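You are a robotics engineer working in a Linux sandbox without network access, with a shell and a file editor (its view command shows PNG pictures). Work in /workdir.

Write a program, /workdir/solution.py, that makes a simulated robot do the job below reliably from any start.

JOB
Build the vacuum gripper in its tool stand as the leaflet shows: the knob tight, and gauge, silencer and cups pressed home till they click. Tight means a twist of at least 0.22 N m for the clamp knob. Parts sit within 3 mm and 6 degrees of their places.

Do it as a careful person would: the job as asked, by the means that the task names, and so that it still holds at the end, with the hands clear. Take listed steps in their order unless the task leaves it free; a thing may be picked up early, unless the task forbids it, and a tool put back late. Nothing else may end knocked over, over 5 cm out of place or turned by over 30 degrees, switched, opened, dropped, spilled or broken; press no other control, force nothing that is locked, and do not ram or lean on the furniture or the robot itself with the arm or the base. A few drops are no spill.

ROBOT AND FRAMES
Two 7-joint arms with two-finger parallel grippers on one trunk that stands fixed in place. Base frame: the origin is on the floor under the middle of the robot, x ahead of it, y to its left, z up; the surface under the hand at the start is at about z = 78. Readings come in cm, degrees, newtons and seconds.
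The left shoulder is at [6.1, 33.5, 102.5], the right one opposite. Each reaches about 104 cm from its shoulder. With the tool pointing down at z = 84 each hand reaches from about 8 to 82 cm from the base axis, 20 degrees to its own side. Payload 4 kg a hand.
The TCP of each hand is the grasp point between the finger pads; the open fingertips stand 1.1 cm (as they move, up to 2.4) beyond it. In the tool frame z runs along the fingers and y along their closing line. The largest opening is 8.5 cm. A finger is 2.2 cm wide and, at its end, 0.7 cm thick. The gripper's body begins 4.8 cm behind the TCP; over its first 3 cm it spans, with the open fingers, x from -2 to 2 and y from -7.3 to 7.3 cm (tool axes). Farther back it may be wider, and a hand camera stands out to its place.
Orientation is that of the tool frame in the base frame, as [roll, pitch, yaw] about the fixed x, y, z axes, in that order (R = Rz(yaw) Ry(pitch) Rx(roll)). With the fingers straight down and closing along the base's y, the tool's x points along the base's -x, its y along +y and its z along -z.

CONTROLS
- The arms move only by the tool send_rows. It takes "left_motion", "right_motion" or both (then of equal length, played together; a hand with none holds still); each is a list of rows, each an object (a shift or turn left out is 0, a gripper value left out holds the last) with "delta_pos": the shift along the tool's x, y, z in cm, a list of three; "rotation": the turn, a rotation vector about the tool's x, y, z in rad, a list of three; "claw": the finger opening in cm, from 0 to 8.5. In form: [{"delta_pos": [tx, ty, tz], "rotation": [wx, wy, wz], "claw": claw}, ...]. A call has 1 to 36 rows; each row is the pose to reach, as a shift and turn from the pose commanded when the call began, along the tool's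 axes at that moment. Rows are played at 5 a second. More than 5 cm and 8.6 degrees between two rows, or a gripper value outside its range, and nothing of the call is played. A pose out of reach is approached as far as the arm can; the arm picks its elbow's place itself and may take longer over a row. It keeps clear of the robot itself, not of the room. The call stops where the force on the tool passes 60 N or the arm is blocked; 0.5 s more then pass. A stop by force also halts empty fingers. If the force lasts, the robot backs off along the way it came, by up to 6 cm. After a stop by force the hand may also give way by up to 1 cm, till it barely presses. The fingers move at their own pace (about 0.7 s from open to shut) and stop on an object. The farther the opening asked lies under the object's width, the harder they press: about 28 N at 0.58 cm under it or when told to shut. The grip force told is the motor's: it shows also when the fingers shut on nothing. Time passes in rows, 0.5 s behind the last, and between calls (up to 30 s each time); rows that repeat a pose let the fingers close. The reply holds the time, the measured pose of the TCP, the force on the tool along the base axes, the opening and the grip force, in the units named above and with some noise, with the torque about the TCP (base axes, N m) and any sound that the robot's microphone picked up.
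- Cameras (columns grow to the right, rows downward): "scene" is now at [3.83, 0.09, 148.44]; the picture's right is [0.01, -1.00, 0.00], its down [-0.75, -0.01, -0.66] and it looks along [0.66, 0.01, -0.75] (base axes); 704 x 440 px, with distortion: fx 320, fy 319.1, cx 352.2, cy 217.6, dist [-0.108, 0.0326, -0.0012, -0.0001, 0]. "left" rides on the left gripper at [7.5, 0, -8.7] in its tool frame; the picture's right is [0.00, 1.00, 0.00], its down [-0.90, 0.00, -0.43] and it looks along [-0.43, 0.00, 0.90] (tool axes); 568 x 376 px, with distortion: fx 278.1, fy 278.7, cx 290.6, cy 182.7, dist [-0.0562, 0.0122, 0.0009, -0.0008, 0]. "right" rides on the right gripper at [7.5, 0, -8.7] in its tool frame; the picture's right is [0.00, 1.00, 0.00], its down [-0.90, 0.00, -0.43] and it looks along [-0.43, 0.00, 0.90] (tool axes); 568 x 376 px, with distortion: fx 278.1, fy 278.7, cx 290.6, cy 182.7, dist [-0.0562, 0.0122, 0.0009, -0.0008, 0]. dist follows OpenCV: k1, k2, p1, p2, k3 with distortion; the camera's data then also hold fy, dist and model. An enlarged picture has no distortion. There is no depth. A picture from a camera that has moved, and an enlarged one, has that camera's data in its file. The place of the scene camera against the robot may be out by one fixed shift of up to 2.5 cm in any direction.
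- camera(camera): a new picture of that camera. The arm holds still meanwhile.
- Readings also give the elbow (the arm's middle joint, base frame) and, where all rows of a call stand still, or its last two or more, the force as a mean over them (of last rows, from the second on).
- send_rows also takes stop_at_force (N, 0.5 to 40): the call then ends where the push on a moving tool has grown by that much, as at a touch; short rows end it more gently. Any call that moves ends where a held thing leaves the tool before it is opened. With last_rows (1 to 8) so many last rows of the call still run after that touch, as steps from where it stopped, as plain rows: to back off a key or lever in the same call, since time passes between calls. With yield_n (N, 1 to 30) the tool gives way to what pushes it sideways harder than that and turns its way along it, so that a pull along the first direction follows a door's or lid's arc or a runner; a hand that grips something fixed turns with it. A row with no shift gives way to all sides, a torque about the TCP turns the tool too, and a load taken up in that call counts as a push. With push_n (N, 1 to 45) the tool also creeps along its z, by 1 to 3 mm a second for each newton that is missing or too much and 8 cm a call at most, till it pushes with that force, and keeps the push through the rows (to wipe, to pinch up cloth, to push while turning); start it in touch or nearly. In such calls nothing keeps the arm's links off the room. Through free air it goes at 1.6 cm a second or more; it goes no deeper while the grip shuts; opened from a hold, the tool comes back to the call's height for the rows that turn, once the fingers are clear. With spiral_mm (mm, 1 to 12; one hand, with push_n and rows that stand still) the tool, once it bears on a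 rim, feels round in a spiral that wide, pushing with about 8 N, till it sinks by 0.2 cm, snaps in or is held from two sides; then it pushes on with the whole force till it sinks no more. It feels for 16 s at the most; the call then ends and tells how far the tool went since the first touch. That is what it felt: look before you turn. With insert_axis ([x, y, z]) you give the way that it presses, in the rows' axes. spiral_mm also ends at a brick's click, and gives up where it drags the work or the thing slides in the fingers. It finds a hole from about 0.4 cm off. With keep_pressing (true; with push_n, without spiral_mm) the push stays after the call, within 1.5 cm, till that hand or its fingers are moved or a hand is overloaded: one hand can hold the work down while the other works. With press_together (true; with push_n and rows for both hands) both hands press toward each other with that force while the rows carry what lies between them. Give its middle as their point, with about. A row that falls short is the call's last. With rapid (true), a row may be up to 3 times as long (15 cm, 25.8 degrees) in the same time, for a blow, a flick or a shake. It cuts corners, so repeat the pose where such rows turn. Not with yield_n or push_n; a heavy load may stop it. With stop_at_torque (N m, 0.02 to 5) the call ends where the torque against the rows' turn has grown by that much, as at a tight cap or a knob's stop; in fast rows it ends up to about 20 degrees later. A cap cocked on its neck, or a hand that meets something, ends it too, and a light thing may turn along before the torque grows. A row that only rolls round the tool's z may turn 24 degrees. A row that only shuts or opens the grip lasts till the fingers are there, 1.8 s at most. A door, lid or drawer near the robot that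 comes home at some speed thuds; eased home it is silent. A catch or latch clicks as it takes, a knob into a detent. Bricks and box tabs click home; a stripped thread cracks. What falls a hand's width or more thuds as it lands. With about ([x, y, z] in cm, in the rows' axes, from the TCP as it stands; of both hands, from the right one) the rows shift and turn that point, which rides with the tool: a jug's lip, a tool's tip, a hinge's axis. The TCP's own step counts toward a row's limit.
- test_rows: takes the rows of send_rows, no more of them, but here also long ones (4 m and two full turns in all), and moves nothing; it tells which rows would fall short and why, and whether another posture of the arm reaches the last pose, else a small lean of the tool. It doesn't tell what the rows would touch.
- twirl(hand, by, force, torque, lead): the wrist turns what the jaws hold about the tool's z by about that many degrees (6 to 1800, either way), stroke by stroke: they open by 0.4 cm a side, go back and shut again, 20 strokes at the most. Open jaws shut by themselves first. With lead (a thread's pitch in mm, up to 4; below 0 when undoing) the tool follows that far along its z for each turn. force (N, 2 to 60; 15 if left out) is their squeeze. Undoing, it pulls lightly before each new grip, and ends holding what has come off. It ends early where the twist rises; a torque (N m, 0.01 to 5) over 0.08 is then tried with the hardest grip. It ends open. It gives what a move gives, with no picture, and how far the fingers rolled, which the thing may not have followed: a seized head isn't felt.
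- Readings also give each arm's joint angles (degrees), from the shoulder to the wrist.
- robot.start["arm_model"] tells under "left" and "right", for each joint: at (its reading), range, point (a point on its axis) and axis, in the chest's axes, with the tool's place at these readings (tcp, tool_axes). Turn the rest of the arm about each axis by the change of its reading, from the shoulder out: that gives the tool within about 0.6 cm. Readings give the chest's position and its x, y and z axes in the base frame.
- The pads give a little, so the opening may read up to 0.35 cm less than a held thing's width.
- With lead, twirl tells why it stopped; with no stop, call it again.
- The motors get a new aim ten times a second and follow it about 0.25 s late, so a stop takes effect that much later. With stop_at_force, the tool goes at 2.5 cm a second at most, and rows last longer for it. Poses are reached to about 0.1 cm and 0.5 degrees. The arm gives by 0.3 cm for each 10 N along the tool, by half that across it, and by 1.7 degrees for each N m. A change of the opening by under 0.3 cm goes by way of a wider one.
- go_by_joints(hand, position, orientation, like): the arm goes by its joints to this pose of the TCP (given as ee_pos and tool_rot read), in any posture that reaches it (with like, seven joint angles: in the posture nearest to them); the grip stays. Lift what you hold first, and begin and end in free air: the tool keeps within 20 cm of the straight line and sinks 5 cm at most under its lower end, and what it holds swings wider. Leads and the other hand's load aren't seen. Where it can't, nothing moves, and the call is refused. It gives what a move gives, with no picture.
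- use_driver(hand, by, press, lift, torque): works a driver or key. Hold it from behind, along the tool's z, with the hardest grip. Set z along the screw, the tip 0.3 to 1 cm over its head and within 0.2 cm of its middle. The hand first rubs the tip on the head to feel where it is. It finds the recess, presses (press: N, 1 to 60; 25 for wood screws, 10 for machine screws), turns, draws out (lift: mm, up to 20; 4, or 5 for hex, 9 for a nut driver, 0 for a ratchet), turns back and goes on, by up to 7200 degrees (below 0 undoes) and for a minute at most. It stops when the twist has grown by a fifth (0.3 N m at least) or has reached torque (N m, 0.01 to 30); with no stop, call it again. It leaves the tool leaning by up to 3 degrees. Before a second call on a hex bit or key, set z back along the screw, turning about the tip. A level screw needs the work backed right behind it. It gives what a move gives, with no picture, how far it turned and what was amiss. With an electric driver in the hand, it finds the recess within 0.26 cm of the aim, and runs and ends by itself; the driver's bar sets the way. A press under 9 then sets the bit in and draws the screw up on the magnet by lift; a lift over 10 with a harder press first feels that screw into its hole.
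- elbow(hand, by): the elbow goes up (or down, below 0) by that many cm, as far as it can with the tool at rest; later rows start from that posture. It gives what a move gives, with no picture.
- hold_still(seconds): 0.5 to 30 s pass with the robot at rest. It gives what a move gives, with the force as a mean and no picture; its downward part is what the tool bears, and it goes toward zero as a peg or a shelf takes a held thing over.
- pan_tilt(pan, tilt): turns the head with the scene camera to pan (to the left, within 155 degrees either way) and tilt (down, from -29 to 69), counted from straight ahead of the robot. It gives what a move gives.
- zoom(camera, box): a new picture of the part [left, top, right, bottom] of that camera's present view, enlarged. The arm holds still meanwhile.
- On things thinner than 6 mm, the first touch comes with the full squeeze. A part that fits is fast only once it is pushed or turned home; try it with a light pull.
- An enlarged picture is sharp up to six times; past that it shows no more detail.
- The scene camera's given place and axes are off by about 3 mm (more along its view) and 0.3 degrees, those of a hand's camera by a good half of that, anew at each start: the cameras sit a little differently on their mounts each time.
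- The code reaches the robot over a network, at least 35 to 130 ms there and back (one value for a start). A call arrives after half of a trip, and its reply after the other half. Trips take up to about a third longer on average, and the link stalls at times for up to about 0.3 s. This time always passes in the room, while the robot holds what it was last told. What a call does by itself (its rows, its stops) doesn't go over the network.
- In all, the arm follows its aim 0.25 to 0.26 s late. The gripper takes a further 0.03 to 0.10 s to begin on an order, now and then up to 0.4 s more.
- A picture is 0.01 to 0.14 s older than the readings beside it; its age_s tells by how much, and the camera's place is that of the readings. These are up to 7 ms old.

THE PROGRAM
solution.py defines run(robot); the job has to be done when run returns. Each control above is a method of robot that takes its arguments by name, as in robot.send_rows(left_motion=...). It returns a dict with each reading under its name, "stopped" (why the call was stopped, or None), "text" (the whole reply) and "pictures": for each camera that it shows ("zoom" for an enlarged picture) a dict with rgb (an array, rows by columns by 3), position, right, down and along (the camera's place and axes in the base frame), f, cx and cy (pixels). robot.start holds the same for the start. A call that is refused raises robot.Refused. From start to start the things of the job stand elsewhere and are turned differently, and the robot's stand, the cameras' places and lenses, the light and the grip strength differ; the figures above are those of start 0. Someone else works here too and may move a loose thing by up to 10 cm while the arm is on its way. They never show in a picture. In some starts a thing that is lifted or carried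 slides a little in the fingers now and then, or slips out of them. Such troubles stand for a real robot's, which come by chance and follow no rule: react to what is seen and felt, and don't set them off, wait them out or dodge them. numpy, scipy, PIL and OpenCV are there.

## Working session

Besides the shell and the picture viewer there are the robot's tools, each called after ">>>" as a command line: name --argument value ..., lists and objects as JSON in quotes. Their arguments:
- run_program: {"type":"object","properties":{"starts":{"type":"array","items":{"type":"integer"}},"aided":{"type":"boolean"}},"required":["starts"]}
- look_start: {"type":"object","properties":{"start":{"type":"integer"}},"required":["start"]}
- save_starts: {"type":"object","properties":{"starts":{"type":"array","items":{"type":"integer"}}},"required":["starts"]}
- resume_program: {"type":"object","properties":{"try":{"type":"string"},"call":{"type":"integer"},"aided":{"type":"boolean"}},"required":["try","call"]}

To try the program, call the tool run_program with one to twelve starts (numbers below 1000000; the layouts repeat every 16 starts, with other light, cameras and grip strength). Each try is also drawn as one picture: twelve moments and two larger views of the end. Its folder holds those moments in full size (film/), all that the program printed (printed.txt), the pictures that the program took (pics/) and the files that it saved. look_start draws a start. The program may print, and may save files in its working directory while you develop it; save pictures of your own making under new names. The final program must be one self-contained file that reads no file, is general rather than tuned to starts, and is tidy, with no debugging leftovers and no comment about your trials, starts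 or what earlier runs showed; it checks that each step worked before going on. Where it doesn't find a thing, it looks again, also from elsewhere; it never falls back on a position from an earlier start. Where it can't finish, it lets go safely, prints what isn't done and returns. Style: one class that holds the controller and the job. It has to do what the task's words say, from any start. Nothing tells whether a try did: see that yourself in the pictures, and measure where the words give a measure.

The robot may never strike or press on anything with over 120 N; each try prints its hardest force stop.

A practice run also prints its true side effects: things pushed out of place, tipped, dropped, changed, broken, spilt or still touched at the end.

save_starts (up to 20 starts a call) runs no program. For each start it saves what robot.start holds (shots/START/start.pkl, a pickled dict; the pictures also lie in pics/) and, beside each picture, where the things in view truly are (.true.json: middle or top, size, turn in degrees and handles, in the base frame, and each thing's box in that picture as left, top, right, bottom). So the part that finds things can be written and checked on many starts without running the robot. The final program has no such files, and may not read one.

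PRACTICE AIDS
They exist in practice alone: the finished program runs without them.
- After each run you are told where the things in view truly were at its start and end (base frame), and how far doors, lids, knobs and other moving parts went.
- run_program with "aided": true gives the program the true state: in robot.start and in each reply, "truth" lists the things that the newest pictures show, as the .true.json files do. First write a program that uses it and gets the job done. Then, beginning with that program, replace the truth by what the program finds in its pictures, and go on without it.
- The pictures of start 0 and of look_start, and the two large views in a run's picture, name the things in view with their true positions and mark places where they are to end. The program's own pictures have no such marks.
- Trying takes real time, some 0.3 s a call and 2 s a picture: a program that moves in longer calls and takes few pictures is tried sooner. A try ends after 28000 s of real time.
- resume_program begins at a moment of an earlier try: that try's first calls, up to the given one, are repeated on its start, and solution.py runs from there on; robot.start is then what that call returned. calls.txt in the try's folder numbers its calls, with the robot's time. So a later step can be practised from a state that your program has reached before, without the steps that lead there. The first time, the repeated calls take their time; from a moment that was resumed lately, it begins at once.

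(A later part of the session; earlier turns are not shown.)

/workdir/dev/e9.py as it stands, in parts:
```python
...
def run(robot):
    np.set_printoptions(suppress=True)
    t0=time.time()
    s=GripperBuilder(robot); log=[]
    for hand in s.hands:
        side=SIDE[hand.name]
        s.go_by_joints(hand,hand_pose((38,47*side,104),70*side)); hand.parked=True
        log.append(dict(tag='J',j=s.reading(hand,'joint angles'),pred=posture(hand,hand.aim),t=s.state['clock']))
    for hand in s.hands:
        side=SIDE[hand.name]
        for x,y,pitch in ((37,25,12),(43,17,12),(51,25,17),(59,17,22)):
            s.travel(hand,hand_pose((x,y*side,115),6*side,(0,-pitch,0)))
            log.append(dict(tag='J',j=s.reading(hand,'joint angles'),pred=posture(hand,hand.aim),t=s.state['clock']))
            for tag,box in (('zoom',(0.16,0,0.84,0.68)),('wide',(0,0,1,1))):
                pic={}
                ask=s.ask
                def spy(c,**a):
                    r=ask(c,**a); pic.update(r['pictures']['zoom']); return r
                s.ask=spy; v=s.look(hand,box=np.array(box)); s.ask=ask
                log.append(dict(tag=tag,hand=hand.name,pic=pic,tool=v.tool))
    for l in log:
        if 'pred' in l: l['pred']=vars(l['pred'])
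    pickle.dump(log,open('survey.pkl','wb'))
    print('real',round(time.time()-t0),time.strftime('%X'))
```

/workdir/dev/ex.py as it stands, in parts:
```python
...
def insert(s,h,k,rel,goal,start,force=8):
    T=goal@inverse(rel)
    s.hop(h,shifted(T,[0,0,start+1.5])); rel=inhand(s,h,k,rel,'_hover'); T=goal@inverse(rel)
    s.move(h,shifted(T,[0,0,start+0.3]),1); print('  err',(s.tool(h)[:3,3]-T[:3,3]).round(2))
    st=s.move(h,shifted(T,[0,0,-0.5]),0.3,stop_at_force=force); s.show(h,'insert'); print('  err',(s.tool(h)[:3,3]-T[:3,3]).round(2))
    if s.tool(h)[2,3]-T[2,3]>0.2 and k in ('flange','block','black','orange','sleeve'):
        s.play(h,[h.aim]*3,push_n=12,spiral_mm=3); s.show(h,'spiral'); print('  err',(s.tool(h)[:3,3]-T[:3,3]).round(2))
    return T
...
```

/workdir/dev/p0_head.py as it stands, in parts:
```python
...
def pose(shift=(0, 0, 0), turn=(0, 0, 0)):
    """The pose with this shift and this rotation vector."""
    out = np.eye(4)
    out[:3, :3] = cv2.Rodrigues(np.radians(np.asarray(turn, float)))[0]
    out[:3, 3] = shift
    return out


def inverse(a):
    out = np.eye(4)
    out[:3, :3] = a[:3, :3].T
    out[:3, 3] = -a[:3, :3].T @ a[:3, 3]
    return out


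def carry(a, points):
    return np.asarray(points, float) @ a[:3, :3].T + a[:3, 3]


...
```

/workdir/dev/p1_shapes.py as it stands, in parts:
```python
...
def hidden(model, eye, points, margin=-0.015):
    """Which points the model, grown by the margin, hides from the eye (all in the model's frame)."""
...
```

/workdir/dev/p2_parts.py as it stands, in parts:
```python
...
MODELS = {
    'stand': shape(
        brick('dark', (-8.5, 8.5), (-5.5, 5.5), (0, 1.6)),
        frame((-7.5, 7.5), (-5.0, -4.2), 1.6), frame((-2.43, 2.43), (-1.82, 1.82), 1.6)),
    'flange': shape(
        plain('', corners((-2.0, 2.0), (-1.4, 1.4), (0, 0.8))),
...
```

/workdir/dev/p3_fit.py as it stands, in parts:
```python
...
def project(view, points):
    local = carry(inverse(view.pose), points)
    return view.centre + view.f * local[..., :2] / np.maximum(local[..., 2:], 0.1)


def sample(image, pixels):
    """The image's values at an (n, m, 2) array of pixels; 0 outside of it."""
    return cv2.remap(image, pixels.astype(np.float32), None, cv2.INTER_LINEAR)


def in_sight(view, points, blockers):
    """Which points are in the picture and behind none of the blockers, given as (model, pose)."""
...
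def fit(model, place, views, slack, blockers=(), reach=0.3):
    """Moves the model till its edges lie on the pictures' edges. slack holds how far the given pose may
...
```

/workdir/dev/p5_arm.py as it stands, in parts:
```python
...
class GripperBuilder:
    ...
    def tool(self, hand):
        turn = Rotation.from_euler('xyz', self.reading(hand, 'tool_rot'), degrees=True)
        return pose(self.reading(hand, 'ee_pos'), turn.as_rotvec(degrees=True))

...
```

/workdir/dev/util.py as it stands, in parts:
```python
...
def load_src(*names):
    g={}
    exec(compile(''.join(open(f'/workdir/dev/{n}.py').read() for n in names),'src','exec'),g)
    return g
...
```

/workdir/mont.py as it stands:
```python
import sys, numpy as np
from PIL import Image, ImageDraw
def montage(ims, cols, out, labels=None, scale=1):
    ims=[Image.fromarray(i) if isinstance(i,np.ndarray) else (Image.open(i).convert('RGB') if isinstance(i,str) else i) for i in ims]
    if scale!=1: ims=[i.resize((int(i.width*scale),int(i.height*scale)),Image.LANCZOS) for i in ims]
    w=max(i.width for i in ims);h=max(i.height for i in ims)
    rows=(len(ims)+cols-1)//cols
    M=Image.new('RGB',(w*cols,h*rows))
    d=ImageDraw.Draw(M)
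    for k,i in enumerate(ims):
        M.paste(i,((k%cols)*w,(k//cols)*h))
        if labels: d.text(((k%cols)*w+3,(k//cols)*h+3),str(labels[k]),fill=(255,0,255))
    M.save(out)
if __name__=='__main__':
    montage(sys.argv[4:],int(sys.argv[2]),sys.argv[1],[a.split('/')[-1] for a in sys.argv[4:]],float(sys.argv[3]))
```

>>> run_program --starts '[31,25]'

```text
start 31: the program ran to its end; ended at 43 s after 36 calls; force stops 0; side effects: none; picture: runs/011_start31/film.png
truly, at the start (base frame, cm): tool stand middle [62.1, -0.4, 78.8], turned -92.0 degrees; tool flange middle [54.8, 17.3, 81.8], turned -90.0 degrees; ejector block middle [53.8, 31.1, 79.9], turned -90.0 degrees; black cross arm middle [46.3, 3.5, 80.1], turned -59.0 degrees; orange cross arm middle [77.3, 27.6, 80.1], turned -78.0 degrees; spacer sleeve middle [46.4, -13.5, 78.9], turned -50.0 degrees; spacer sleeve middle [65.5, -32.7, 79.3], turned 5.0 degrees; spacer sleeve middle [67.9, -23.5, 79.3], turned -153.0 degrees; spacer sleeve middle [48.0, -35.8, 78.9], turned -130.0 degrees; clamp knob middle [71.7, 5.2, 78.9], turned 136.0 degrees; vacuum gauge middle [71.4, -34.3, 80.4], turned -109.0 degrees; bronze silencer middle [63.3, -12.6, 80.1], turned -29.0 degrees; suction cup middle [58.9, -31.7, 79.7], turned -68.0 degrees; suction cup middle [73.1, -15.6, 79.5], turned -34.0 degrees; suction cup middle [56.2, -38.8, 79.7], turned -141.0 degrees; suction cup middle [63.0, -41.2, 79.7], turned -160.0 degrees
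truly, at the end (base frame, cm): tool stand middle [62.1, -0.4, 78.8], turned -92.0 degrees; tool flange middle [54.8, 17.3, 81.8], turned -90.0 degrees; ejector block middle [53.8, 31.1, 79.9], turned -90.0 degrees; black cross arm middle [46.3, 3.5, 80.1], turned -59.0 degrees; orange cross arm middle [77.3, 27.6, 80.1], turned -78.0 degrees; spacer sleeve middle [46.4, -13.5, 78.9], turned -50.0 degrees; spacer sleeve middle [65.5, -32.7, 79.3], turned 5.0 degrees; spacer sleeve middle [67.9, -23.5, 79.3], turned -153.0 degrees; spacer sleeve middle [48.0, -35.8, 78.9], turned -130.0 degrees; clamp knob middle [71.7, 5.2, 78.9], turned 136.0 degrees; vacuum gauge middle [71.4, -34.3, 80.4], turned -109.0 degrees; bronze silencer middle [63.3, -12.6, 80.1], turned -29.0 degrees; suction cup middle [58.9, -31.7, 79.7], turned -68.0 degrees; suction cup middle [73.1, -15.6, 79.5], turned -34.0 degrees; suction cup middle [56.2, -38.8, 79.7], turned -141.0 degrees; suction cup middle [63.0, -41.2, 79.7], turned -160.0 degrees
real 36 17:25:16

start 25: the program ran to its end; ended at 36 s after 36 calls; force stops 0; side effects: none; picture: runs/011_start25/film.png
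truly, at the start (base frame, cm): tool stand middle [69.7, 9.8, 78.8], turned 88.0 degrees; tool flange middle [80.1, 31.1, 81.7], turned 21.0 degrees; ejector block middle [58.1, 44.7, 79.9], turned 104.0 degrees; black cross arm middle [73.3, 40.1, 80.5], turned -92.0 degrees; orange cross arm middle [66.6, 40.3, 80.5], turned -92.0 degrees; spacer sleeve middle [79.8, 6.1, 78.9], turned -121.0 degrees; spacer sleeve middle [55.5, 22.3, 78.9], turned -96.0 degrees; spacer sleeve middle [70.5, -21.5, 79.3], turned 20.0 degrees; spacer sleeve middle [61.0, -7.6, 79.3], turned 78.0 degrees; clamp knob middle [81.7, -4.7, 78.9], turned -9.0 degrees; vacuum gauge middle [75.7, -24.7, 80.4], turned -94.0 degrees; bronze silencer middle [68.7, -5.3, 79.3], turned -180.0 degrees; suction cup middle [53.0, 13.7, 79.3], turned 24.0 degrees; suction cup middle [59.8, 7.2, 79.3], turned 80.0 degrees; suction cup middle [65.5, -22.5, 79.7], turned 41.0 degrees; suction cup middle [72.6, -17.2, 79.7], turned -173.0 degrees
truly, at the end (base frame, cm): tool stand middle [69.7, 9.8, 78.8], turned 88.0 degrees; tool flange middle [80.1, 31.1, 81.7], turned 21.0 degrees; ejector block middle [58.1, 44.7, 79.9], turned 104.0 degrees; black cross arm middle [73.3, 40.1, 80.5], turned -92.0 degrees; orange cross arm middle [66.6, 40.3, 80.5], turned -92.0 degrees; spacer sleeve middle [79.8, 6.1, 78.9], turned -121.0 degrees; spacer sleeve middle [55.5, 22.3, 78.9], turned -96.0 degrees; spacer sleeve middle [70.5, -21.5, 79.3], turned 20.0 degrees; spacer sleeve middle [61.0, -7.6, 79.3], turned 78.0 degrees; clamp knob middle [81.7, -4.7, 78.9], turned -9.0 degrees; vacuum gauge middle [75.7, -24.7, 80.4], turned -94.0 degrees; bronze silencer middle [68.7, -5.3, 79.3], turned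 -180.0 degrees; suction cup middle [53.0, 13.7, 79.3], turned 24.0 degrees; suction cup middle [59.8, 7.2, 79.3], turned 80.0 degrees; suction cup middle [65.5, -22.5, 79.7], turned 41.0 degrees; suction cup middle [72.6, -17.2, 79.7], turned -173.0 degrees
real 32 17:25:12
```

```bash
cd /workdir; python3 - <<'E'
import pickle,sys
sys.path.insert(0,'dev')
from util import *
for r in ('011_start31','011_start25'):
    S=pickle.load(open(f'runs/{r}/survey.pkl','rb'))
    for s in S:
        if s['tag']=='J': print(s['t'],s['j'].round(0),'pred',round(float(s['pred']['bend'])),round(float(s['pred']['roll'])))
Z=[s['pic']['rgb'] for s in S if s['tag']=='zoom']
montage([Z[i] for i in (0,4,1,5,2,6,3,7)],2,'/tmp/m.png',scale=0.9)
E
```

```text
3.3 [-37.   7. -15. 100.   2.  73. 132.] pred 73 133
11.1 [-40.   8. -19. 100.   2.  73. 131.] pred 73 135
15.6 [-24.  -8. -34.  95.  -2.  81. 164.] pred 81 154
18.5 [-12.   7. -46.  83.  12.  82. 140.] pred 81 145
21.5 [-21.  11. -41.  81.  12.  75. 154.] pred 74 160
24.4 [ -3.  22. -40.  68.  26.  75. 140.] pred 72 151
33.9 [-22.  -8. -32.  95.  -2.  80. 164.] pred 81 156
36.9 [-11.   7. -44.  84.  11.  81. 141.] pred 81 146
39.7 [-22.  11. -43.  81.  13.  75. 153.] pred 74 161
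42.6 [ -4.  23. -41.  68.  27.  76. 139.] pred 72 152
2.3 [-42.   8. -21. 100.   3.  73. 131.] pred 73 133
5.1 [-39.   8. -18. 100.   2.  73. 131.] pred 73 133
9.5 [-24.  -8. -34.  95.  -2.  80. 164.] pred 80 155
12.3 [-12.   7. -46.  83.  12.  82. 140.] pred 81 145
15.1 [-21.  11. -41.  81.  12.  75. 154.] pred 74 161
17.8 [ -3.  22. -40.  68.  26.  76. 140.] pred 72 151
27.2 [-24.  -8. -34.  94.  -2.  81. 164.] pred 81 154
29.9 [-13.   8. -46.  83.  12.  82. 140.] pred 81 145
32.7 [-22.  10. -42.  82.  13.  74. 154.] pred 74 160
35.5 [ -4.  22. -40.  68.  27.  76. 140.] pred 72 151
```

View /tmp/m.png

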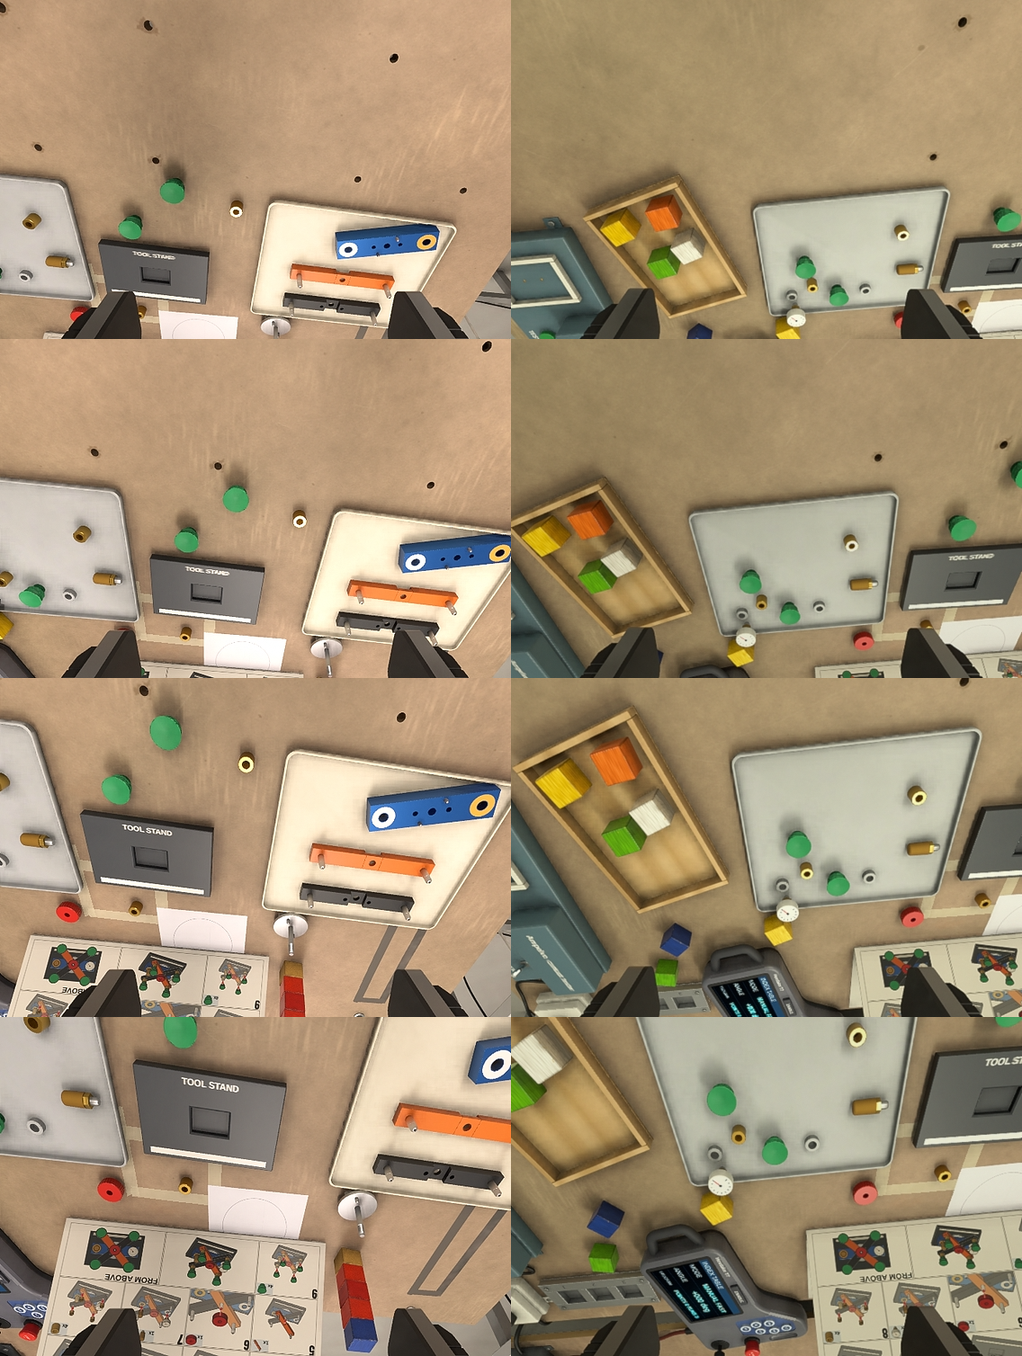

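```bash
cd /workdir/dev; sed -i 's/((37,25,12),(43,17,12),(51,25,17),(59,17,22))/((38,28,12),(44,20,12),(51,28,16),(58,20,20))/' e9.py; cat p0_head.py p1_shapes.py p2_parts.py p3_fit.py p4_stereo.py p5_arm.py e9.py > ../solution.py
```

```text
(no output)
```

>>> run_program --starts '[32,33,34,35,36,37,38,39,42,44,45]'

```text
start 32: the program ran to its end; ended at 47 s after 36 calls; force stops 0; side effects: none; picture: runs/012_start32/film.png
truly, at the start (base frame, cm): tool stand middle [67.0, -2.2, 78.8], turned -86.0 degrees; tool flange middle [77.9, 8.4, 81.4], turned -88.0 degrees; ejector block middle [58.8, 31.1, 79.9], turned -90.0 degrees; black cross arm middle [55.5, 10.1, 80.1], turned -4.0 degrees; orange cross arm middle [66.6, 26.5, 80.5], turned -90.0 degrees; spacer sleeve middle [73.5, -15.1, 78.9], turned 43.0 degrees; spacer sleeve middle [64.6, -23.1, 79.3], turned -20.0 degrees; spacer sleeve middle [56.3, -33.6, 79.3], turned -44.0 degrees; spacer sleeve middle [60.3, -39.1, 79.3], turned -24.0 degrees; clamp knob middle [79.0, -9.3, 78.9], turned 74.0 degrees; vacuum gauge middle [67.9, -41.8, 80.4], turned -14.0 degrees; bronze silencer middle [52.9, -27.4, 80.1], turned -94.0 degrees; suction cup middle [51.3, -10.6, 79.3], turned 97.0 degrees; suction cup middle [64.3, -17.9, 79.7], turned -109.0 degrees; suction cup middle [70.1, -33.1, 79.7], turned 115.0 degrees; suction cup middle [52.9, -40.9, 79.5], turned -136.0 degrees
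truly, at the end (base frame, cm): tool stand middle [67.0, -2.2, 78.8], turned -86.0 degrees; tool flange middle [77.9, 8.4, 81.4], turned -88.0 degrees; ejector block middle [58.8, 31.1, 79.9], turned -90.0 degrees; black cross arm middle [55.5, 10.1, 80.1], turned -4.0 degrees; orange cross arm middle [66.6, 26.5, 80.5], turned -90.0 degrees; spacer sleeve middle [73.5, -15.1, 78.9], turned 43.0 degrees; spacer sleeve middle [64.6, -23.1, 79.3], turned -20.0 degrees; spacer sleeve middle [56.3, -33.6, 79.3], turned -44.0 degrees; spacer sleeve middle [60.3, -39.1, 79.3], turned -24.0 degrees; clamp knob middle [79.0, -9.3, 78.9], turned 74.0 degrees; vacuum gauge middle [67.9, -41.8, 80.4], turned -14.0 degrees; bronze silencer middle [52.9, -27.4, 80.1], turned -94.0 degrees; suction cup middle [51.3, -10.6, 79.3], turned 97.0 degrees; suction cup middle [64.3, -17.9, 79.7], turned -109.0 degrees; suction cup middle [70.1, -33.1, 79.7], turned 115.0 degrees; suction cup middle [52.9, -40.9, 79.5], turned -136.0 degrees
real 38 17:27:24

start 33: the program ran to its end; ended at 34 s after 36 calls; force stops 0; side effects: none; picture: runs/012_start33/film.png
truly, at the start (base frame, cm): tool stand middle [56.6, -2.3, 78.8], turned -94.0 degrees; tool flange middle [68.8, 9.2, 81.4], turned -174.0 degrees; ejector block middle [47.6, 22.7, 79.9], turned -79.0 degrees; black cross arm middle [44.3, 11.1, 80.1], turned 179.0 degrees; orange cross arm middle [59.9, 23.5, 80.5], turned 134.0 degrees; spacer sleeve middle [66.2, -1.6, 78.9], turned 42.0 degrees; spacer sleeve middle [74.1, -13.0, 78.9], turned 124.0 degrees; spacer sleeve middle [47.9, -30.9, 79.3], turned -60.0 degrees; spacer sleeve middle [45.3, -41.7, 79.3], turned -151.0 degrees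; clamp knob middle [41.3, -12.9, 78.9], turned -74.0 degrees; vacuum gauge middle [63.2, -31.8, 80.4], turned -24.0 degrees; bronze silencer middle [67.2, -5.7, 80.1], turned -106.0 degrees; suction cup middle [46.8, 5.3, 79.3], turned -162.0 degrees; suction cup middle [57.5, -32.5, 79.7], turned -8.0 degrees; suction cup middle [65.9, -15.4, 79.5], turned -48.0 degrees; suction cup middle [48.7, -22.7, 79.7], turned -87.0 degrees
truly, at the end (base frame, cm): tool stand middle [56.6, -2.3, 78.8], turned -94.0 degrees; tool flange middle [68.8, 9.2, 81.4], turned -174.0 degrees; ejector block middle [47.6, 22.7, 79.9], turned -79.0 degrees; black cross arm middle [44.3, 11.1, 80.1], turned 179.0 degrees; orange cross arm middle [59.9, 23.5, 80.5], turned 134.0 degrees; spacer sleeve middle [66.2, -1.6, 78.9], turned 42.0 degrees; spacer sleeve middle [74.1, -13.0, 78.9], turned 124.0 degrees; spacer sleeve middle [47.9, -30.9, 79.3], turned -60.0 degrees; spacer sleeve middle [45.3, -41.7, 79.3], turned -151.0 degrees; clamp knob middle [41.3, -12.9, 78.9], turned -74.0 degrees; vacuum gauge middle [63.2, -31.8, 80.4], turned -24.0 degrees; bronze silencer middle [67.2, -5.7, 80.1], turned -106.0 degrees; suction cup middle [46.8, 5.3, 79.3], turned -162.0 degrees; suction cup middle [57.5, -32.5, 79.7], turned -8.0 degrees; suction cup middle [65.9, -15.4, 79.5], turned -48.0 degrees; suction cup middle [48.7, -22.7, 79.7], turned -87.0 degrees
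real 34 17:27:16

start 34: the program ran to its end; ended at 35 s after 36 calls; force stops 0; side effects: none; picture: runs/012_start34/film.png
truly, at the start (base frame, cm): tool stand middle [66.3, 8.0, 78.8], turned -90.0 degrees; tool flange middle [55.1, 7.4, 81.4], turned -40.0 degrees; ejector block middle [58.8, 41.1, 79.9], turned -90.0 degrees; black cross arm middle [81.1, 28.3, 80.1], turned -75.0 degrees; orange cross arm middle [67.3, 25.8, 80.5], turned 4.0 degrees; spacer sleeve middle [77.0, 15.9, 78.9], turned -114.0 degrees; spacer sleeve middle [60.3, -22.2, 79.3], turned -71.0 degrees; spacer sleeve middle [57.9, -9.0, 79.3], turned 126.0 degrees; spacer sleeve middle [55.5, -30.8, 79.3], turned -174.0 degrees; clamp knob middle [56.2, -2.2, 78.9], turned 76.0 degrees; vacuum gauge middle [53.2, -18.2, 80.0], turned 129.0 degrees; bronze silencer middle [80.7, -0.7, 80.1], turned -61.0 degrees; suction cup middle [52.8, 16.1, 79.3], turned -67.0 degrees; suction cup middle [77.3, 9.2, 79.3], turned 109.0 degrees; suction cup middle [71.5, -23.7, 79.7], turned -105.0 degrees; suction cup middle [52.9, -11.2, 79.5], turned 176.0 degrees
truly, at the end (base frame, cm): tool stand middle [66.3, 8.0, 78.8], turned -90.0 degrees; tool flange middle [55.1, 7.4, 81.4], turned -40.0 degrees; ejector block middle [58.8, 41.1, 79.9], turned -90.0 degrees; black cross arm middle [81.1, 28.3, 80.1], turned -75.0 degrees; orange cross arm middle [67.3, 25.8, 80.5], turned 4.0 degrees; spacer sleeve middle [77.0, 15.9, 78.9], turned -114.0 degrees; spacer sleeve middle [60.3, -22.2, 79.3], turned -71.0 degrees; spacer sleeve middle [57.9, -9.0, 79.3], turned 126.0 degrees; spacer sleeve middle [55.5, -30.8, 79.3], turned -174.0 degrees; clamp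 knob middle [56.2, -2.2, 78.9], turned 76.0 degrees; vacuum gauge middle [53.2, -18.2, 80.0], turned 129.0 degrees; bronze silencer middle [80.7, -0.7, 80.1], turned -61.0 degrees; suction cup middle [52.8, 16.1, 79.3], turned -67.0 degrees; suction cup middle [77.3, 9.2, 79.3], turned 109.0 degrees; suction cup middle [71.5, -23.7, 79.7], turned -105.0 degrees; suction cup middle [52.9, -11.2, 79.5], turned 176.0 degrees
real 34 17:26:53

start 35: the program ran to its end; ended at 36 s after 36 calls; force stops 0; side effects: none; picture: runs/012_start35/film.png
truly, at the start (base frame, cm): tool stand middle [64.4, -2.7, 78.8], turned -99.0 degrees; tool flange middle [84.1, 25.9, 81.4], turned -23.0 degrees; ejector block middle [53.6, 32.7, 79.9], turned -99.0 degrees; black cross arm middle [68.3, 26.5, 80.5], turned -90.0 degrees; orange cross arm middle [61.6, 26.5, 80.5], turned -90.0 degrees; spacer sleeve middle [66.0, -31.8, 79.3], turned -30.0 degrees; spacer sleeve middle [50.8, 2.2, 78.9], turned -5.0 degrees; spacer sleeve middle [52.5, -25.3, 79.3], turned 47.0 degrees; spacer sleeve middle [55.7, -43.2, 79.3], turned -50.0 degrees; clamp knob middle [50.9, 7.5, 78.9], turned 146.0 degrees; vacuum gauge middle [71.2, -22.1, 80.4], turned -54.0 degrees; bronze silencer middle [65.4, -19.2, 80.5], turned 158.0 degrees; suction cup middle [71.1, -27.8, 79.7], turned -89.0 degrees; suction cup middle [50.5, -32.9, 79.7], turned 25.0 degrees; suction cup middle [59.6, -27.6, 79.7], turned -17.0 degrees; suction cup middle [66.2, -42.1, 79.7], turned 170.0 degrees
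truly, at the end (base frame, cm): tool stand middle [64.4, -2.7, 78.8], turned -99.0 degrees; tool flange middle [84.1, 25.9, 81.4], turned -23.0 degrees; ejector block middle [53.6, 32.7, 79.9], turned -99.0 degrees; black cross arm middle [68.3, 26.5, 80.5], turned -90.0 degrees; orange cross arm middle [61.6, 26.5, 80.5], turned -90.0 degrees; spacer sleeve middle [66.0, -31.8, 79.3], turned -30.0 degrees; spacer sleeve middle [50.8, 2.2, 78.9], turned -5.0 degrees; spacer sleeve middle [52.5, -25.3, 79.3], turned 47.0 degrees; spacer sleeve middle [55.7, -43.2, 79.3], turned -50.0 degrees; clamp knob middle [50.9, 7.5, 78.9], turned 146.0 degrees; vacuum gauge middle [71.2, -22.1, 80.4], turned -54.0 degrees; bronze silencer middle [65.4, -19.2, 80.5], turned 158.0 degrees; suction cup middle [71.1, -27.8, 79.7], turned -89.0 degrees; suction cup middle [50.5, -32.9, 79.7], turned 25.0 degrees; suction cup middle [59.6, -27.6, 79.7], turned -17.0 degrees; suction cup middle [66.2, -42.1, 79.7], turned 170.0 degrees
real 36 17:27:17

start 36: the program ran to its end; ended at 36 s after 36 calls; force stops 0; side effects: none; picture: runs/012_start36/film.png
truly, at the start (base frame, cm): tool stand middle [66.5, -3.0, 78.8], turned 9.0 degrees; tool flange middle [83.4, 17.0, 81.4], turned 1.0 degrees; ejector block middle [58.8, 26.1, 79.9], turned -90.0 degrees; black cross arm middle [52.3, -4.0, 80.1], turned 97.0 degrees; orange cross arm middle [69.1, 13.9, 80.5], turned -142.0 degrees; spacer sleeve middle [64.7, -25.9, 79.3], turned 90.0 degrees; spacer sleeve middle [65.3, -14.4, 78.9], turned 73.0 degrees; spacer sleeve middle [52.9, -31.7, 78.9], turned -133.0 degrees; spacer sleeve middle [75.9, -26.6, 79.3], turned -65.0 degrees; clamp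 knob middle [58.5, -13.7, 78.9], turned 140.0 degrees; vacuum gauge middle [65.0, -39.7, 80.4], turned -55.0 degrees; bronze silencer middle [56.7, -37.1, 80.5], turned -99.0 degrees; suction cup middle [79.8, -6.3, 79.4], turned 101.0 degrees; suction cup middle [77.3, -16.9, 79.3], turned 117.0 degrees; suction cup middle [63.3, -31.5, 79.7], turned 154.0 degrees; suction cup middle [62.4, -46.4, 79.7], turned -122.0 degrees
truly, at the end (base frame, cm): tool stand middle [66.5, -3.0, 78.8], turned 9.0 degrees; tool flange middle [83.4, 17.0, 81.4], turned 1.0 degrees; ejector block middle [58.8, 26.1, 79.9], turned -90.0 degrees; black cross arm middle [52.3, -4.0, 80.1], turned 97.0 degrees; orange cross arm middle [69.1, 13.9, 80.5], turned -142.0 degrees; spacer sleeve middle [64.7, -25.9, 79.3], turned 90.0 degrees; spacer sleeve middle [65.3, -14.4, 78.9], turned 73.0 degrees; spacer sleeve middle [52.9, -31.7, 78.9], turned -133.0 degrees; spacer sleeve middle [75.9, -26.6, 79.3], turned -65.0 degrees; clamp knob middle [58.5, -13.7, 78.9], turned 140.0 degrees; vacuum gauge middle [65.0, -39.7, 80.4], turned -55.0 degrees; bronze silencer middle [56.7, -37.1, 80.5], turned -99.0 degrees; suction cup middle [79.8, -6.3, 79.4], turned 101.0 degrees; suction cup middle [77.3, -16.9, 79.3], turned 117.0 degrees; suction cup middle [63.3, -31.5, 79.7], turned 154.0 degrees; suction cup middle [62.4, -46.4, 79.7], turned -122.0 degrees
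real 33 17:27:39

start 37: the program ran to its end; ended at 35 s after 36 calls; force stops 0; side effects: none; picture: runs/012_start37/film.png
truly, at the start (base frame, cm): tool stand middle [61.3, -2.5, 78.8], turned -91.0 degrees; tool flange middle [48.6, -4.6, 81.4], turned 82.0 degrees; ejector block middle [57.1, 29.4, 79.9], turned 92.0 degrees; black cross arm middle [75.2, 8.7, 80.1], turned -124.0 degrees; orange cross arm middle [66.6, 25.4, 80.5], turned 64.0 degrees; spacer sleeve middle [46.5, 4.7, 78.9], turned -173.0 degrees; spacer sleeve middle [49.9, -11.4, 78.9], turned 33.0 degrees; spacer sleeve middle [68.8, -32.1, 79.3], turned -105.0 degrees; spacer sleeve middle [56.3, -37.7, 79.3], turned -8.0 degrees; clamp knob middle [76.7, -22.5, 78.9], turned 15.0 degrees; vacuum gauge middle [51.8, -29.2, 80.4], turned -155.0 degrees; bronze silencer middle [46.0, -25.0, 80.1], turned 65.0 degrees; suction cup middle [71.2, -3.1, 79.3], turned 131.0 degrees; suction cup middle [69.7, -15.4, 79.5], turned 28.0 degrees; suction cup middle [67.5, -37.0, 79.7], turned -155.0 degrees; suction cup middle [59.4, -27.0, 79.7], turned -42.0 degrees
truly, at the end (base frame, cm): tool stand middle [61.3, -2.5, 78.8], turned -91.0 degrees; tool flange middle [48.6, -4.6, 81.4], turned 82.0 degrees; ejector block middle [57.1, 29.4, 79.9], turned 92.0 degrees; black cross arm middle [75.2, 8.7, 80.1], turned -124.0 degrees; orange cross arm middle [66.6, 25.4, 80.5], turned 64.0 degrees; spacer sleeve middle [46.5, 4.7, 78.9], turned -173.0 degrees; spacer sleeve middle [49.9, -11.4, 78.9], turned 33.0 degrees; spacer sleeve middle [68.8, -32.1, 79.3], turned -105.0 degrees; spacer sleeve middle [56.3, -37.7, 79.3], turned -8.0 degrees; clamp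 knob middle [76.7, -22.5, 78.9], turned 15.0 degrees; vacuum gauge middle [51.8, -29.2, 80.4], turned -155.0 degrees; bronze silencer middle [46.0, -25.0, 80.1], turned 65.0 degrees; suction cup middle [71.2, -3.1, 79.3], turned 131.0 degrees; suction cup middle [69.7, -15.4, 79.5], turned 28.0 degrees; suction cup middle [67.5, -37.0, 79.7], turned -155.0 degrees; suction cup middle [59.4, -27.0, 79.7], turned -42.0 degrees
real 30 17:27:38

start 38: the program ran to its end; ended at 34 s after 36 calls; force stops 0; side effects: none; picture: runs/012_start38/film.png
truly, at the start (base frame, cm): tool stand middle [62.9, 2.7, 78.8], turned -89.0 degrees; tool flange middle [51.1, 3.3, 81.4], turned -24.0 degrees; ejector block middle [51.1, 36.4, 79.9], turned 90.0 degrees; black cross arm middle [77.9, 32.8, 80.1], turned 110.0 degrees; orange cross arm middle [70.8, 14.7, 80.1], turned -1.0 degrees; spacer sleeve middle [46.6, -8.0, 78.9], turned 180.0 degrees; spacer sleeve middle [62.5, -8.6, 78.9], turned 72.0 degrees; spacer sleeve middle [57.3, -35.9, 79.3], turned -44.0 degrees; spacer sleeve middle [50.5, -33.6, 79.3], turned -40.0 degrees; clamp knob middle [72.3, 5.5, 78.9], turned 89.0 degrees; vacuum gauge middle [58.4, -23.1, 80.4], turned 96.0 degrees; bronze silencer middle [51.4, -4.3, 80.1], turned -123.0 degrees; suction cup middle [76.2, -18.6, 79.3], turned -43.0 degrees; suction cup middle [77.1, -3.7, 79.3], turned 159.0 degrees; suction cup middle [58.3, -14.0, 79.7], turned -71.0 degrees; suction cup middle [69.3, -29.6, 79.7], turned -30.0 degrees
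truly, at the end (base frame, cm): tool stand middle [62.9, 2.7, 78.8], turned -89.0 degrees; tool flange middle [51.1, 3.3, 81.4], turned -24.0 degrees; ejector block middle [51.1, 36.4, 79.9], turned 90.0 degrees; black cross arm middle [77.9, 32.8, 80.1], turned 110.0 degrees; orange cross arm middle [70.8, 14.7, 80.1], turned -1.0 degrees; spacer sleeve middle [46.6, -8.0, 78.9], turned 180.0 degrees; spacer sleeve middle [62.5, -8.6, 78.9], turned 72.0 degrees; spacer sleeve middle [57.3, -35.9, 79.3], turned -44.0 degrees; spacer sleeve middle [50.5, -33.6, 79.3], turned -40.0 degrees; clamp knob middle [72.3, 5.5, 78.9], turned 89.0 degrees; vacuum gauge middle [58.4, -23.1, 80.4], turned 96.0 degrees; bronze silencer middle [51.4, -4.3, 80.1], turned -123.0 degrees; suction cup middle [76.2, -18.6, 79.3], turned -43.0 degrees; suction cup middle [77.1, -3.7, 79.3], turned 159.0 degrees; suction cup middle [58.3, -14.0, 79.7], turned -71.0 degrees; suction cup middle [69.3, -29.6, 79.7], turned -30.0 degrees
real 34 17:27:18

start 39: the program ran to its end; ended at 34 s after 36 calls; force stops 0; side effects: none; picture: runs/012_start39/film.png
truly, at the start (base frame, cm): tool stand middle [64.7, -1.7, 78.8], turned -103.0 degrees; tool flange middle [77.4, 13.6, 81.4], turned 61.0 degrees; ejector block middle [52.1, 30.5, 79.9], turned -91.0 degrees; black cross arm middle [66.5, 25.6, 80.5], turned -91.0 degrees; orange cross arm middle [58.1, 24.2, 80.5], turned 86.0 degrees; spacer sleeve middle [75.7, -21.8, 78.9], turned -89.0 degrees; spacer sleeve middle [77.8, -13.1, 78.9], turned 176.0 degrees; spacer sleeve middle [51.8, -38.4, 79.3], turned 15.0 degrees; spacer sleeve middle [51.7, -23.1, 79.3], turned 8.0 degrees; clamp knob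 middle [53.6, -11.1, 78.9], turned -169.0 degrees; vacuum gauge middle [68.3, -34.3, 80.4], turned -11.0 degrees; bronze silencer middle [76.1, -2.1, 80.1], turned 108.0 degrees; suction cup middle [49.7, 3.3, 79.3], turned 17.0 degrees; suction cup middle [66.0, -17.9, 79.7], turned 98.0 degrees; suction cup middle [53.8, -30.2, 79.7], turned 43.0 degrees; suction cup middle [58.1, -21.9, 79.7], turned -131.0 degrees
truly, at the end (base frame, cm): tool stand middle [64.7, -1.7, 78.8], turned -103.0 degrees; tool flange middle [77.4, 13.6, 81.4], turned 61.0 degrees; ejector block middle [52.1, 30.5, 79.9], turned -91.0 degrees; black cross arm middle [66.5, 25.6, 80.5], turned -91.0 degrees; orange cross arm middle [58.1, 24.2, 80.5], turned 86.0 degrees; spacer sleeve middle [75.7, -21.8, 78.9], turned -89.0 degrees; spacer sleeve middle [77.8, -13.1, 78.9], turned 176.0 degrees; spacer sleeve middle [51.8, -38.4, 79.3], turned 15.0 degrees; spacer sleeve middle [51.7, -23.1, 79.3], turned 8.0 degrees; clamp knob middle [53.6, -11.1, 78.9], turned -169.0 degrees; vacuum gauge middle [68.3, -34.3, 80.4], turned -11.0 degrees; bronze silencer middle [76.1, -2.1, 80.1], turned 108.0 degrees; suction cup middle [49.7, 3.3, 79.3], turned 17.0 degrees; suction cup middle [66.0, -17.9, 79.7], turned 98.0 degrees; suction cup middle [53.8, -30.2, 79.7], turned 43.0 degrees; suction cup middle [58.1, -21.9, 79.7], turned -131.0 degrees
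real 37 17:26:57

start 42: the program ran to its end; ended at 37 s after 36 calls; force stops 0; side effects: none; picture: runs/012_start42/film.png
truly, at the start (base frame, cm): tool stand middle [69.0, 6.4, 78.8], turned 98.0 degrees; tool flange middle [47.9, 15.2, 81.4], turned 43.0 degrees; ejector block middle [58.8, 36.1, 79.9], turned -90.0 degrees; black cross arm middle [73.3, 31.5, 80.5], turned -90.0 degrees; orange cross arm middle [66.6, 31.5, 80.5], turned -90.0 degrees; spacer sleeve middle [76.3, -26.3, 79.3], turned 150.0 degrees; spacer sleeve middle [51.3, -12.4, 78.9], turned 134.0 degrees; spacer sleeve middle [60.6, -34.6, 79.3], turned -149.0 degrees; spacer sleeve middle [52.9, -29.1, 78.9], turned -47.0 degrees; clamp knob middle [57.7, 0.1, 78.9], turned 33.0 degrees; vacuum gauge middle [68.5, -24.5, 80.4], turned 119.0 degrees; bronze silencer middle [62.8, -16.6, 80.5], turned -26.0 degrees; suction cup middle [64.9, -6.9, 79.3], turned -41.0 degrees; suction cup middle [54.9, -7.3, 79.3], turned -169.0 degrees; suction cup middle [73.0, -15.3, 79.7], turned 42.0 degrees; suction cup middle [61.1, -27.3, 79.7], turned -168.0 degrees
truly, at the end (base frame, cm): tool stand middle [69.0, 6.4, 78.8], turned 98.0 degrees; tool flange middle [47.9, 15.2, 81.4], turned 43.0 degrees; ejector block middle [58.8, 36.1, 79.9], turned -90.0 degrees; black cross arm middle [73.3, 31.5, 80.5], turned -90.0 degrees; orange cross arm middle [66.6, 31.5, 80.5], turned -90.0 degrees; spacer sleeve middle [76.3, -26.3, 79.3], turned 150.0 degrees; spacer sleeve middle [51.3, -12.4, 78.9], turned 134.0 degrees; spacer sleeve middle [60.6, -34.6, 79.3], turned -149.0 degrees; spacer sleeve middle [52.9, -29.1, 78.9], turned -47.0 degrees;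 clamp knob middle [57.7, 0.1, 78.9], turned 33.0 degrees; vacuum gauge middle [68.5, -24.5, 80.4], turned 119.0 degrees; bronze silencer middle [62.8, -16.6, 80.5], turned -26.0 degrees; suction cup middle [64.9, -6.9, 79.3], turned -41.0 degrees; suction cup middle [54.9, -7.3, 79.3], turned -169.0 degrees; suction cup middle [73.0, -15.3, 79.7], turned 42.0 degrees; suction cup middle [61.1, -27.3, 79.7], turned -168.0 degrees
real 35 17:26:55

start 44: the program ran to its end; ended at 34 s after 36 calls; force stops 0; side effects: none; picture: runs/012_start44/film.png
truly, at the start (base frame, cm): tool stand middle [68.0, 10.3, 78.8], turned 87.0 degrees; tool flange middle [53.4, 10.7, 81.4], turned -168.0 degrees; ejector block middle [58.8, 41.1, 79.9], turned -90.0 degrees; black cross arm middle [83.0, 36.1, 80.1], turned 120.0 degrees; orange cross arm middle [66.6, 36.5, 80.5], turned -90.0 degrees; spacer sleeve middle [60.8, -4.0, 78.9], turned 68.0 degrees; spacer sleeve middle [52.7, -14.9, 78.9], turned -125.0 degrees; spacer sleeve middle [72.4, -7.9, 79.3], turned -25.0 degrees; spacer sleeve middle [59.5, -32.8, 79.3], turned -27.0 degrees; clamp knob middle [55.1, -1.7, 78.9], turned 55.0 degrees; vacuum gauge middle [73.2, -23.7, 80.4], turned -17.0 degrees; bronze silencer middle [70.2, -14.8, 80.5], turned 57.0 degrees; suction cup middle [52.6, -21.6, 79.3], turned -94.0 degrees; suction cup middle [77.3, 0.7, 79.3], turned -3.0 degrees; suction cup middle [74.5, -14.6, 79.7], turned -95.0 degrees; suction cup middle [63.3, -18.1, 79.7], turned 34.0 degrees
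truly, at the end (base frame, cm): tool stand middle [68.0, 10.3, 78.8], turned 87.0 degrees; tool flange middle [53.4, 10.7, 81.4], turned -168.0 degrees; ejector block middle [58.8, 41.1, 79.9], turned -90.0 degrees; black cross arm middle [83.0, 36.1, 80.1], turned 120.0 degrees; orange cross arm middle [66.6, 36.5, 80.5], turned -90.0 degrees; spacer sleeve middle [60.8, -4.0, 78.9], turned 68.0 degrees; spacer sleeve middle [52.7, -14.9, 78.9], turned -125.0 degrees; spacer sleeve middle [72.4, -7.9, 79.3], turned -25.0 degrees; spacer sleeve middle [59.5, -32.8, 79.3], turned -27.0 degrees; clamp knob middle [55.1, -1.7, 78.9], turned 55.0 degrees; vacuum gauge middle [73.2, -23.7, 80.4], turned -17.0 degrees; bronze silencer middle [70.2, -14.8, 80.5], turned 57.0 degrees; suction cup middle [52.6, -21.6, 79.3], turned -94.0 degrees; suction cup middle [77.3, 0.7, 79.3], turned -3.0 degrees; suction cup middle [74.5, -14.6, 79.7], turned -95.0 degrees; suction cup middle [63.3, -18.1, 79.7], turned 34.0 degrees
real 32 17:27:39

start 45: the program ran to its end; ended at 35 s after 36 calls; force stops 0; side effects: none; picture: runs/012_start45/film.png
truly, at the start (base frame, cm): tool stand middle [61.8, 6.0, 78.8], turned -92.0 degrees; tool flange middle [74.4, 13.0, 81.4], turned 92.0 degrees; ejector block middle [53.8, 36.1, 79.9], turned -90.0 degrees; black cross arm middle [66.4, 31.5, 80.5], turned -89.0 degrees; orange cross arm middle [61.6, 31.5, 80.5], turned -90.0 degrees; spacer sleeve middle [52.7, 6.3, 78.9], turned -14.0 degrees; spacer sleeve middle [53.4, -18.8, 79.3], turned 12.0 degrees; spacer sleeve middle [59.5, -17.9, 79.3], turned 58.0 degrees; spacer sleeve middle [61.8, -31.5, 79.3], turned -69.0 degrees; clamp knob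 middle [48.9, -0.3, 78.9], turned 62.0 degrees; vacuum gauge middle [47.0, -35.5, 79.2], turned -161.0 degrees; bronze silencer middle [46.6, -7.1, 80.1], turned -84.0 degrees; suction cup middle [69.4, -18.1, 79.7], turned -168.0 degrees; suction cup middle [77.7, 0.7, 79.4], turned 112.0 degrees; suction cup middle [59.6, -25.6, 79.7], turned -117.0 degrees; suction cup middle [69.1, -27.0, 79.7], turned -38.0 degrees
truly, at the end (base frame, cm): tool stand middle [61.8, 6.0, 78.8], turned -92.0 degrees; tool flange middle [74.4, 13.0, 81.4], turned 92.0 degrees; ejector block middle [53.8, 36.1, 79.9], turned -90.0 degrees; black cross arm middle [66.4, 31.5, 80.5], turned -89.0 degrees; orange cross arm middle [61.6, 31.5, 80.5], turned -90.0 degrees; spacer sleeve middle [52.7, 6.3, 78.9], turned -14.0 degrees; spacer sleeve middle [53.4, -18.8, 79.3], turned 12.0 degrees; spacer sleeve middle [59.5, -17.9, 79.3], turned 58.0 degrees; spacer sleeve middle [61.8, -31.5, 79.3], turned -69.0 degrees; clamp knob middle [48.9, -0.3, 78.9], turned 62.0 degrees; vacuum gauge middle [47.0, -35.5, 79.2], turned -161.0 degrees; bronze silencer middle [46.6, -7.1, 80.1], turned -84.0 degrees; suction cup middle [69.4, -18.1, 79.7], turned -168.0 degrees; suction cup middle [77.7, 0.7, 79.4], turned 112.0 degrees; suction cup middle [59.6, -25.6, 79.7], turned -117.0 degrees; suction cup middle [69.1, -27.0, 79.7], turned -38.0 degrees
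real 35 17:26:55
```

```bash
cd /workdir/dev; cat >> util.py <<'E'
import json
def kind_of(name): return name.split()[-1] if 'arm' not in name else name.split()[0]
def truth_of(n): return [dict(t,kind=kind_of(t['name'])) for t in json.load(open(f'/workdir/shots/{n%16}/pics/000_scene.true.json'))['things']]
def survey_views(g,run,tag='zoom'):
    out={'left':[],'right':[]}
    for s in pickle.load(open(run+'/survey.pkl','rb')):
        if s['tag']==tag:
            v=g['view_of'](s['pic']); v.tool=s['tool']; v.pose=v.tool@g['MOUNT']; v.blockers=[(g['hand_model'](8.5,False),v.tool)]; v.rgb=s['pic']['rgb']
            out[s['hand']].append(v)
    return out
RUNS=sorted(glob.glob('/workdir/runs/01[12]_start*'))
E
cat > t7.py <<'E'
from util import *
g=load_src('p0_head','p1_shapes','p2_parts','p3_fit','p4_stereo'); globals().update(g)
import collections
D=collections.defaultdict(list)
for run in RUNS:
    n=int(run.split('start')[1]); V=survey_views(g,run)
    for h,vs in V.items():
        tab=np.median(vs[0].image[:150].reshape(-1,3),0); print(n,h,tab.round(),np.log(tab/tab[1]).round(2)[[0,2]],end=' | ')
        gain=np.array([1.17,1,0.8])/(tab/tab[1])
        for v in vs:
            D['table'].append((v.image[5:40:8,100:400:20].reshape(-1,3)*gain) if v is vs[0] else np.zeros((0,3)))
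            for t in truth_of(n):
                if t['tilt']>3: continue
                m=MODELS[t['kind']]; P=pose((*t['centre'][:2],t['foot_top_z'][0]),(0,0,t['yaw']))
                pts=carry(P,m.spots); ok=~hidden(m,carry(inverse(P),v.pose[:3,3]),m.spots)&in_sight(v,pts,[])
                if ok.sum()<10: continue
                P,sc=fit(m,P,[v],[.3,.3,.05,.1,.1,1]); pts=carry(P,m.spots)
                c=sample(v.image,project(v,pts[ok])[None])[0]*gain
                main=collections.Counter(m.colours[ok]).most_common(1)[0][0]
                D[t['kind']].append(c[m.colours[ok]==main])
    print()
ims=[]
for k,L in D.items():
    M=np.array([np.median(c,0) for c in L if len(c)]); hsv=cv2.cvtColor(M[None].astype(np.float32),cv2.COLOR_RGB2HSV)[0]; hsv[:,0]=(hsv[:,0]+60)%360-60
    print(k,len(M),'H',np.percentile(hsv[:,0],[0,5,50,95,100]).round(),'S',np.percentile(hsv[:,1],[0,5,50,95,100]).round(2),'V',np.percentile(hsv[:,2],[0,5,50,95,100]).round())
E
python3 t7.py
```

```text
25 left [190. 155. 121.] [ 0.2  -0.24] | 25 right [170. 147. 107.] [ 0.14 -0.32] | 
31 left [174. 150. 126.] [ 0.15 -0.17] | 31 right [200. 170. 137.] [ 0.16 -0.22] | 
32 left [175. 150. 123.] [ 0.15 -0.2 ] | 32 right [145. 131. 110.] [ 0.1  -0.18] | 
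33 left [176. 156. 132.] [ 0.12 -0.17] | 33 right [199. 175. 142.] [ 0.13 -0.21] | 
34 left [176. 153. 125.] [ 0.14 -0.21] | 34 right [179. 152. 117.] [ 0.16 -0.26] | 
35 left [159. 139. 120.] [ 0.13 -0.15] | 35 right [141. 118.  95.] [ 0.18 -0.22] | 
36 left [168. 155. 135.] [ 0.08 -0.14] | 36 right [172. 144. 116.] [ 0.18 -0.22] | 
37 left [184. 157. 125.] [ 0.16 -0.23] | 37 right [157. 128.  98.] [ 0.2  -0.27] | 
38 left [184. 148. 115.] [ 0.22 -0.25] | 38 right [178. 150. 118.] [ 0.17 -0.24] | 
39 left [188. 155. 129.] [ 0.2  -0.18] | 39 right [165. 156. 138.] [ 0.06 -0.12] | 
42 left [166. 139. 111.] [ 0.18 -0.23] | 42 right [181. 154. 119.] [ 0.16 -0.26] | 
44 left [177. 162. 140.] [ 0.09 -0.15] | 44 right [168. 149. 129.] [ 0.12 -0.15] | 
45 left [163. 140. 117.] [ 0.15 -0.18] | 45 right [182. 155. 129.] [ 0.16 -0.19] | 
table 26 H [32. 32. 33. 33. 34.] S [0.32 0.32 0.32 0.33 0.34] V [137. 149. 171. 193. 205.]
stand 104 H [-58.  -1.  80. 239. 287.] S [0.   0.   0.01 0.05 0.07] V [ 75.  86. 100. 116. 122.]
block 48 H [184. 188. 207. 216. 216.] S [0.32 0.39 0.55 0.64 0.7 ] V [102. 119. 157. 194. 198.]
black 61 H [21. 27. 37. 47. 49.] S [0.05 0.07 0.11 0.22 0.35] V [ 47.  62.  79.  96. 102.]
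orange 56 H [19. 19. 22. 25. 26.] S [0.33 0.46 0.61 0.71 0.75] V [134. 180. 211. 231. 244.]
sleeve 228 H [24. 32. 37. 47. 57.] S [0.06 0.25 0.43 0.63 0.73] V [ 90. 102. 126. 156. 170.]
knob 75 H [ 3.  4.  5.  8. 19.] S [0.45 0.49 0.64 0.74 0.77] V [125. 129. 181. 207. 221.]
cup 222 H [ 63. 133. 140. 142. 144.] S [0.07 0.45 0.55 0.58 0.61] V [ 54. 117. 157. 180. 192.]
gauge 46 H [ -9.  28.  38.  59. 281.] S [0.01 0.02 0.07 0.16 0.19] V [174. 184. 222. 235. 241.]
flange 64 H [11. 24. 36. 48. 52.] S [0.02 0.03 0.07 0.12 0.28] V [122. 164. 202. 229. 250.]
silencer 60 H [30. 31. 35. 43. 43.] S [0.35 0.42 0.57 0.64 0.71] V [ 90. 100. 132. 167. 173.]
```

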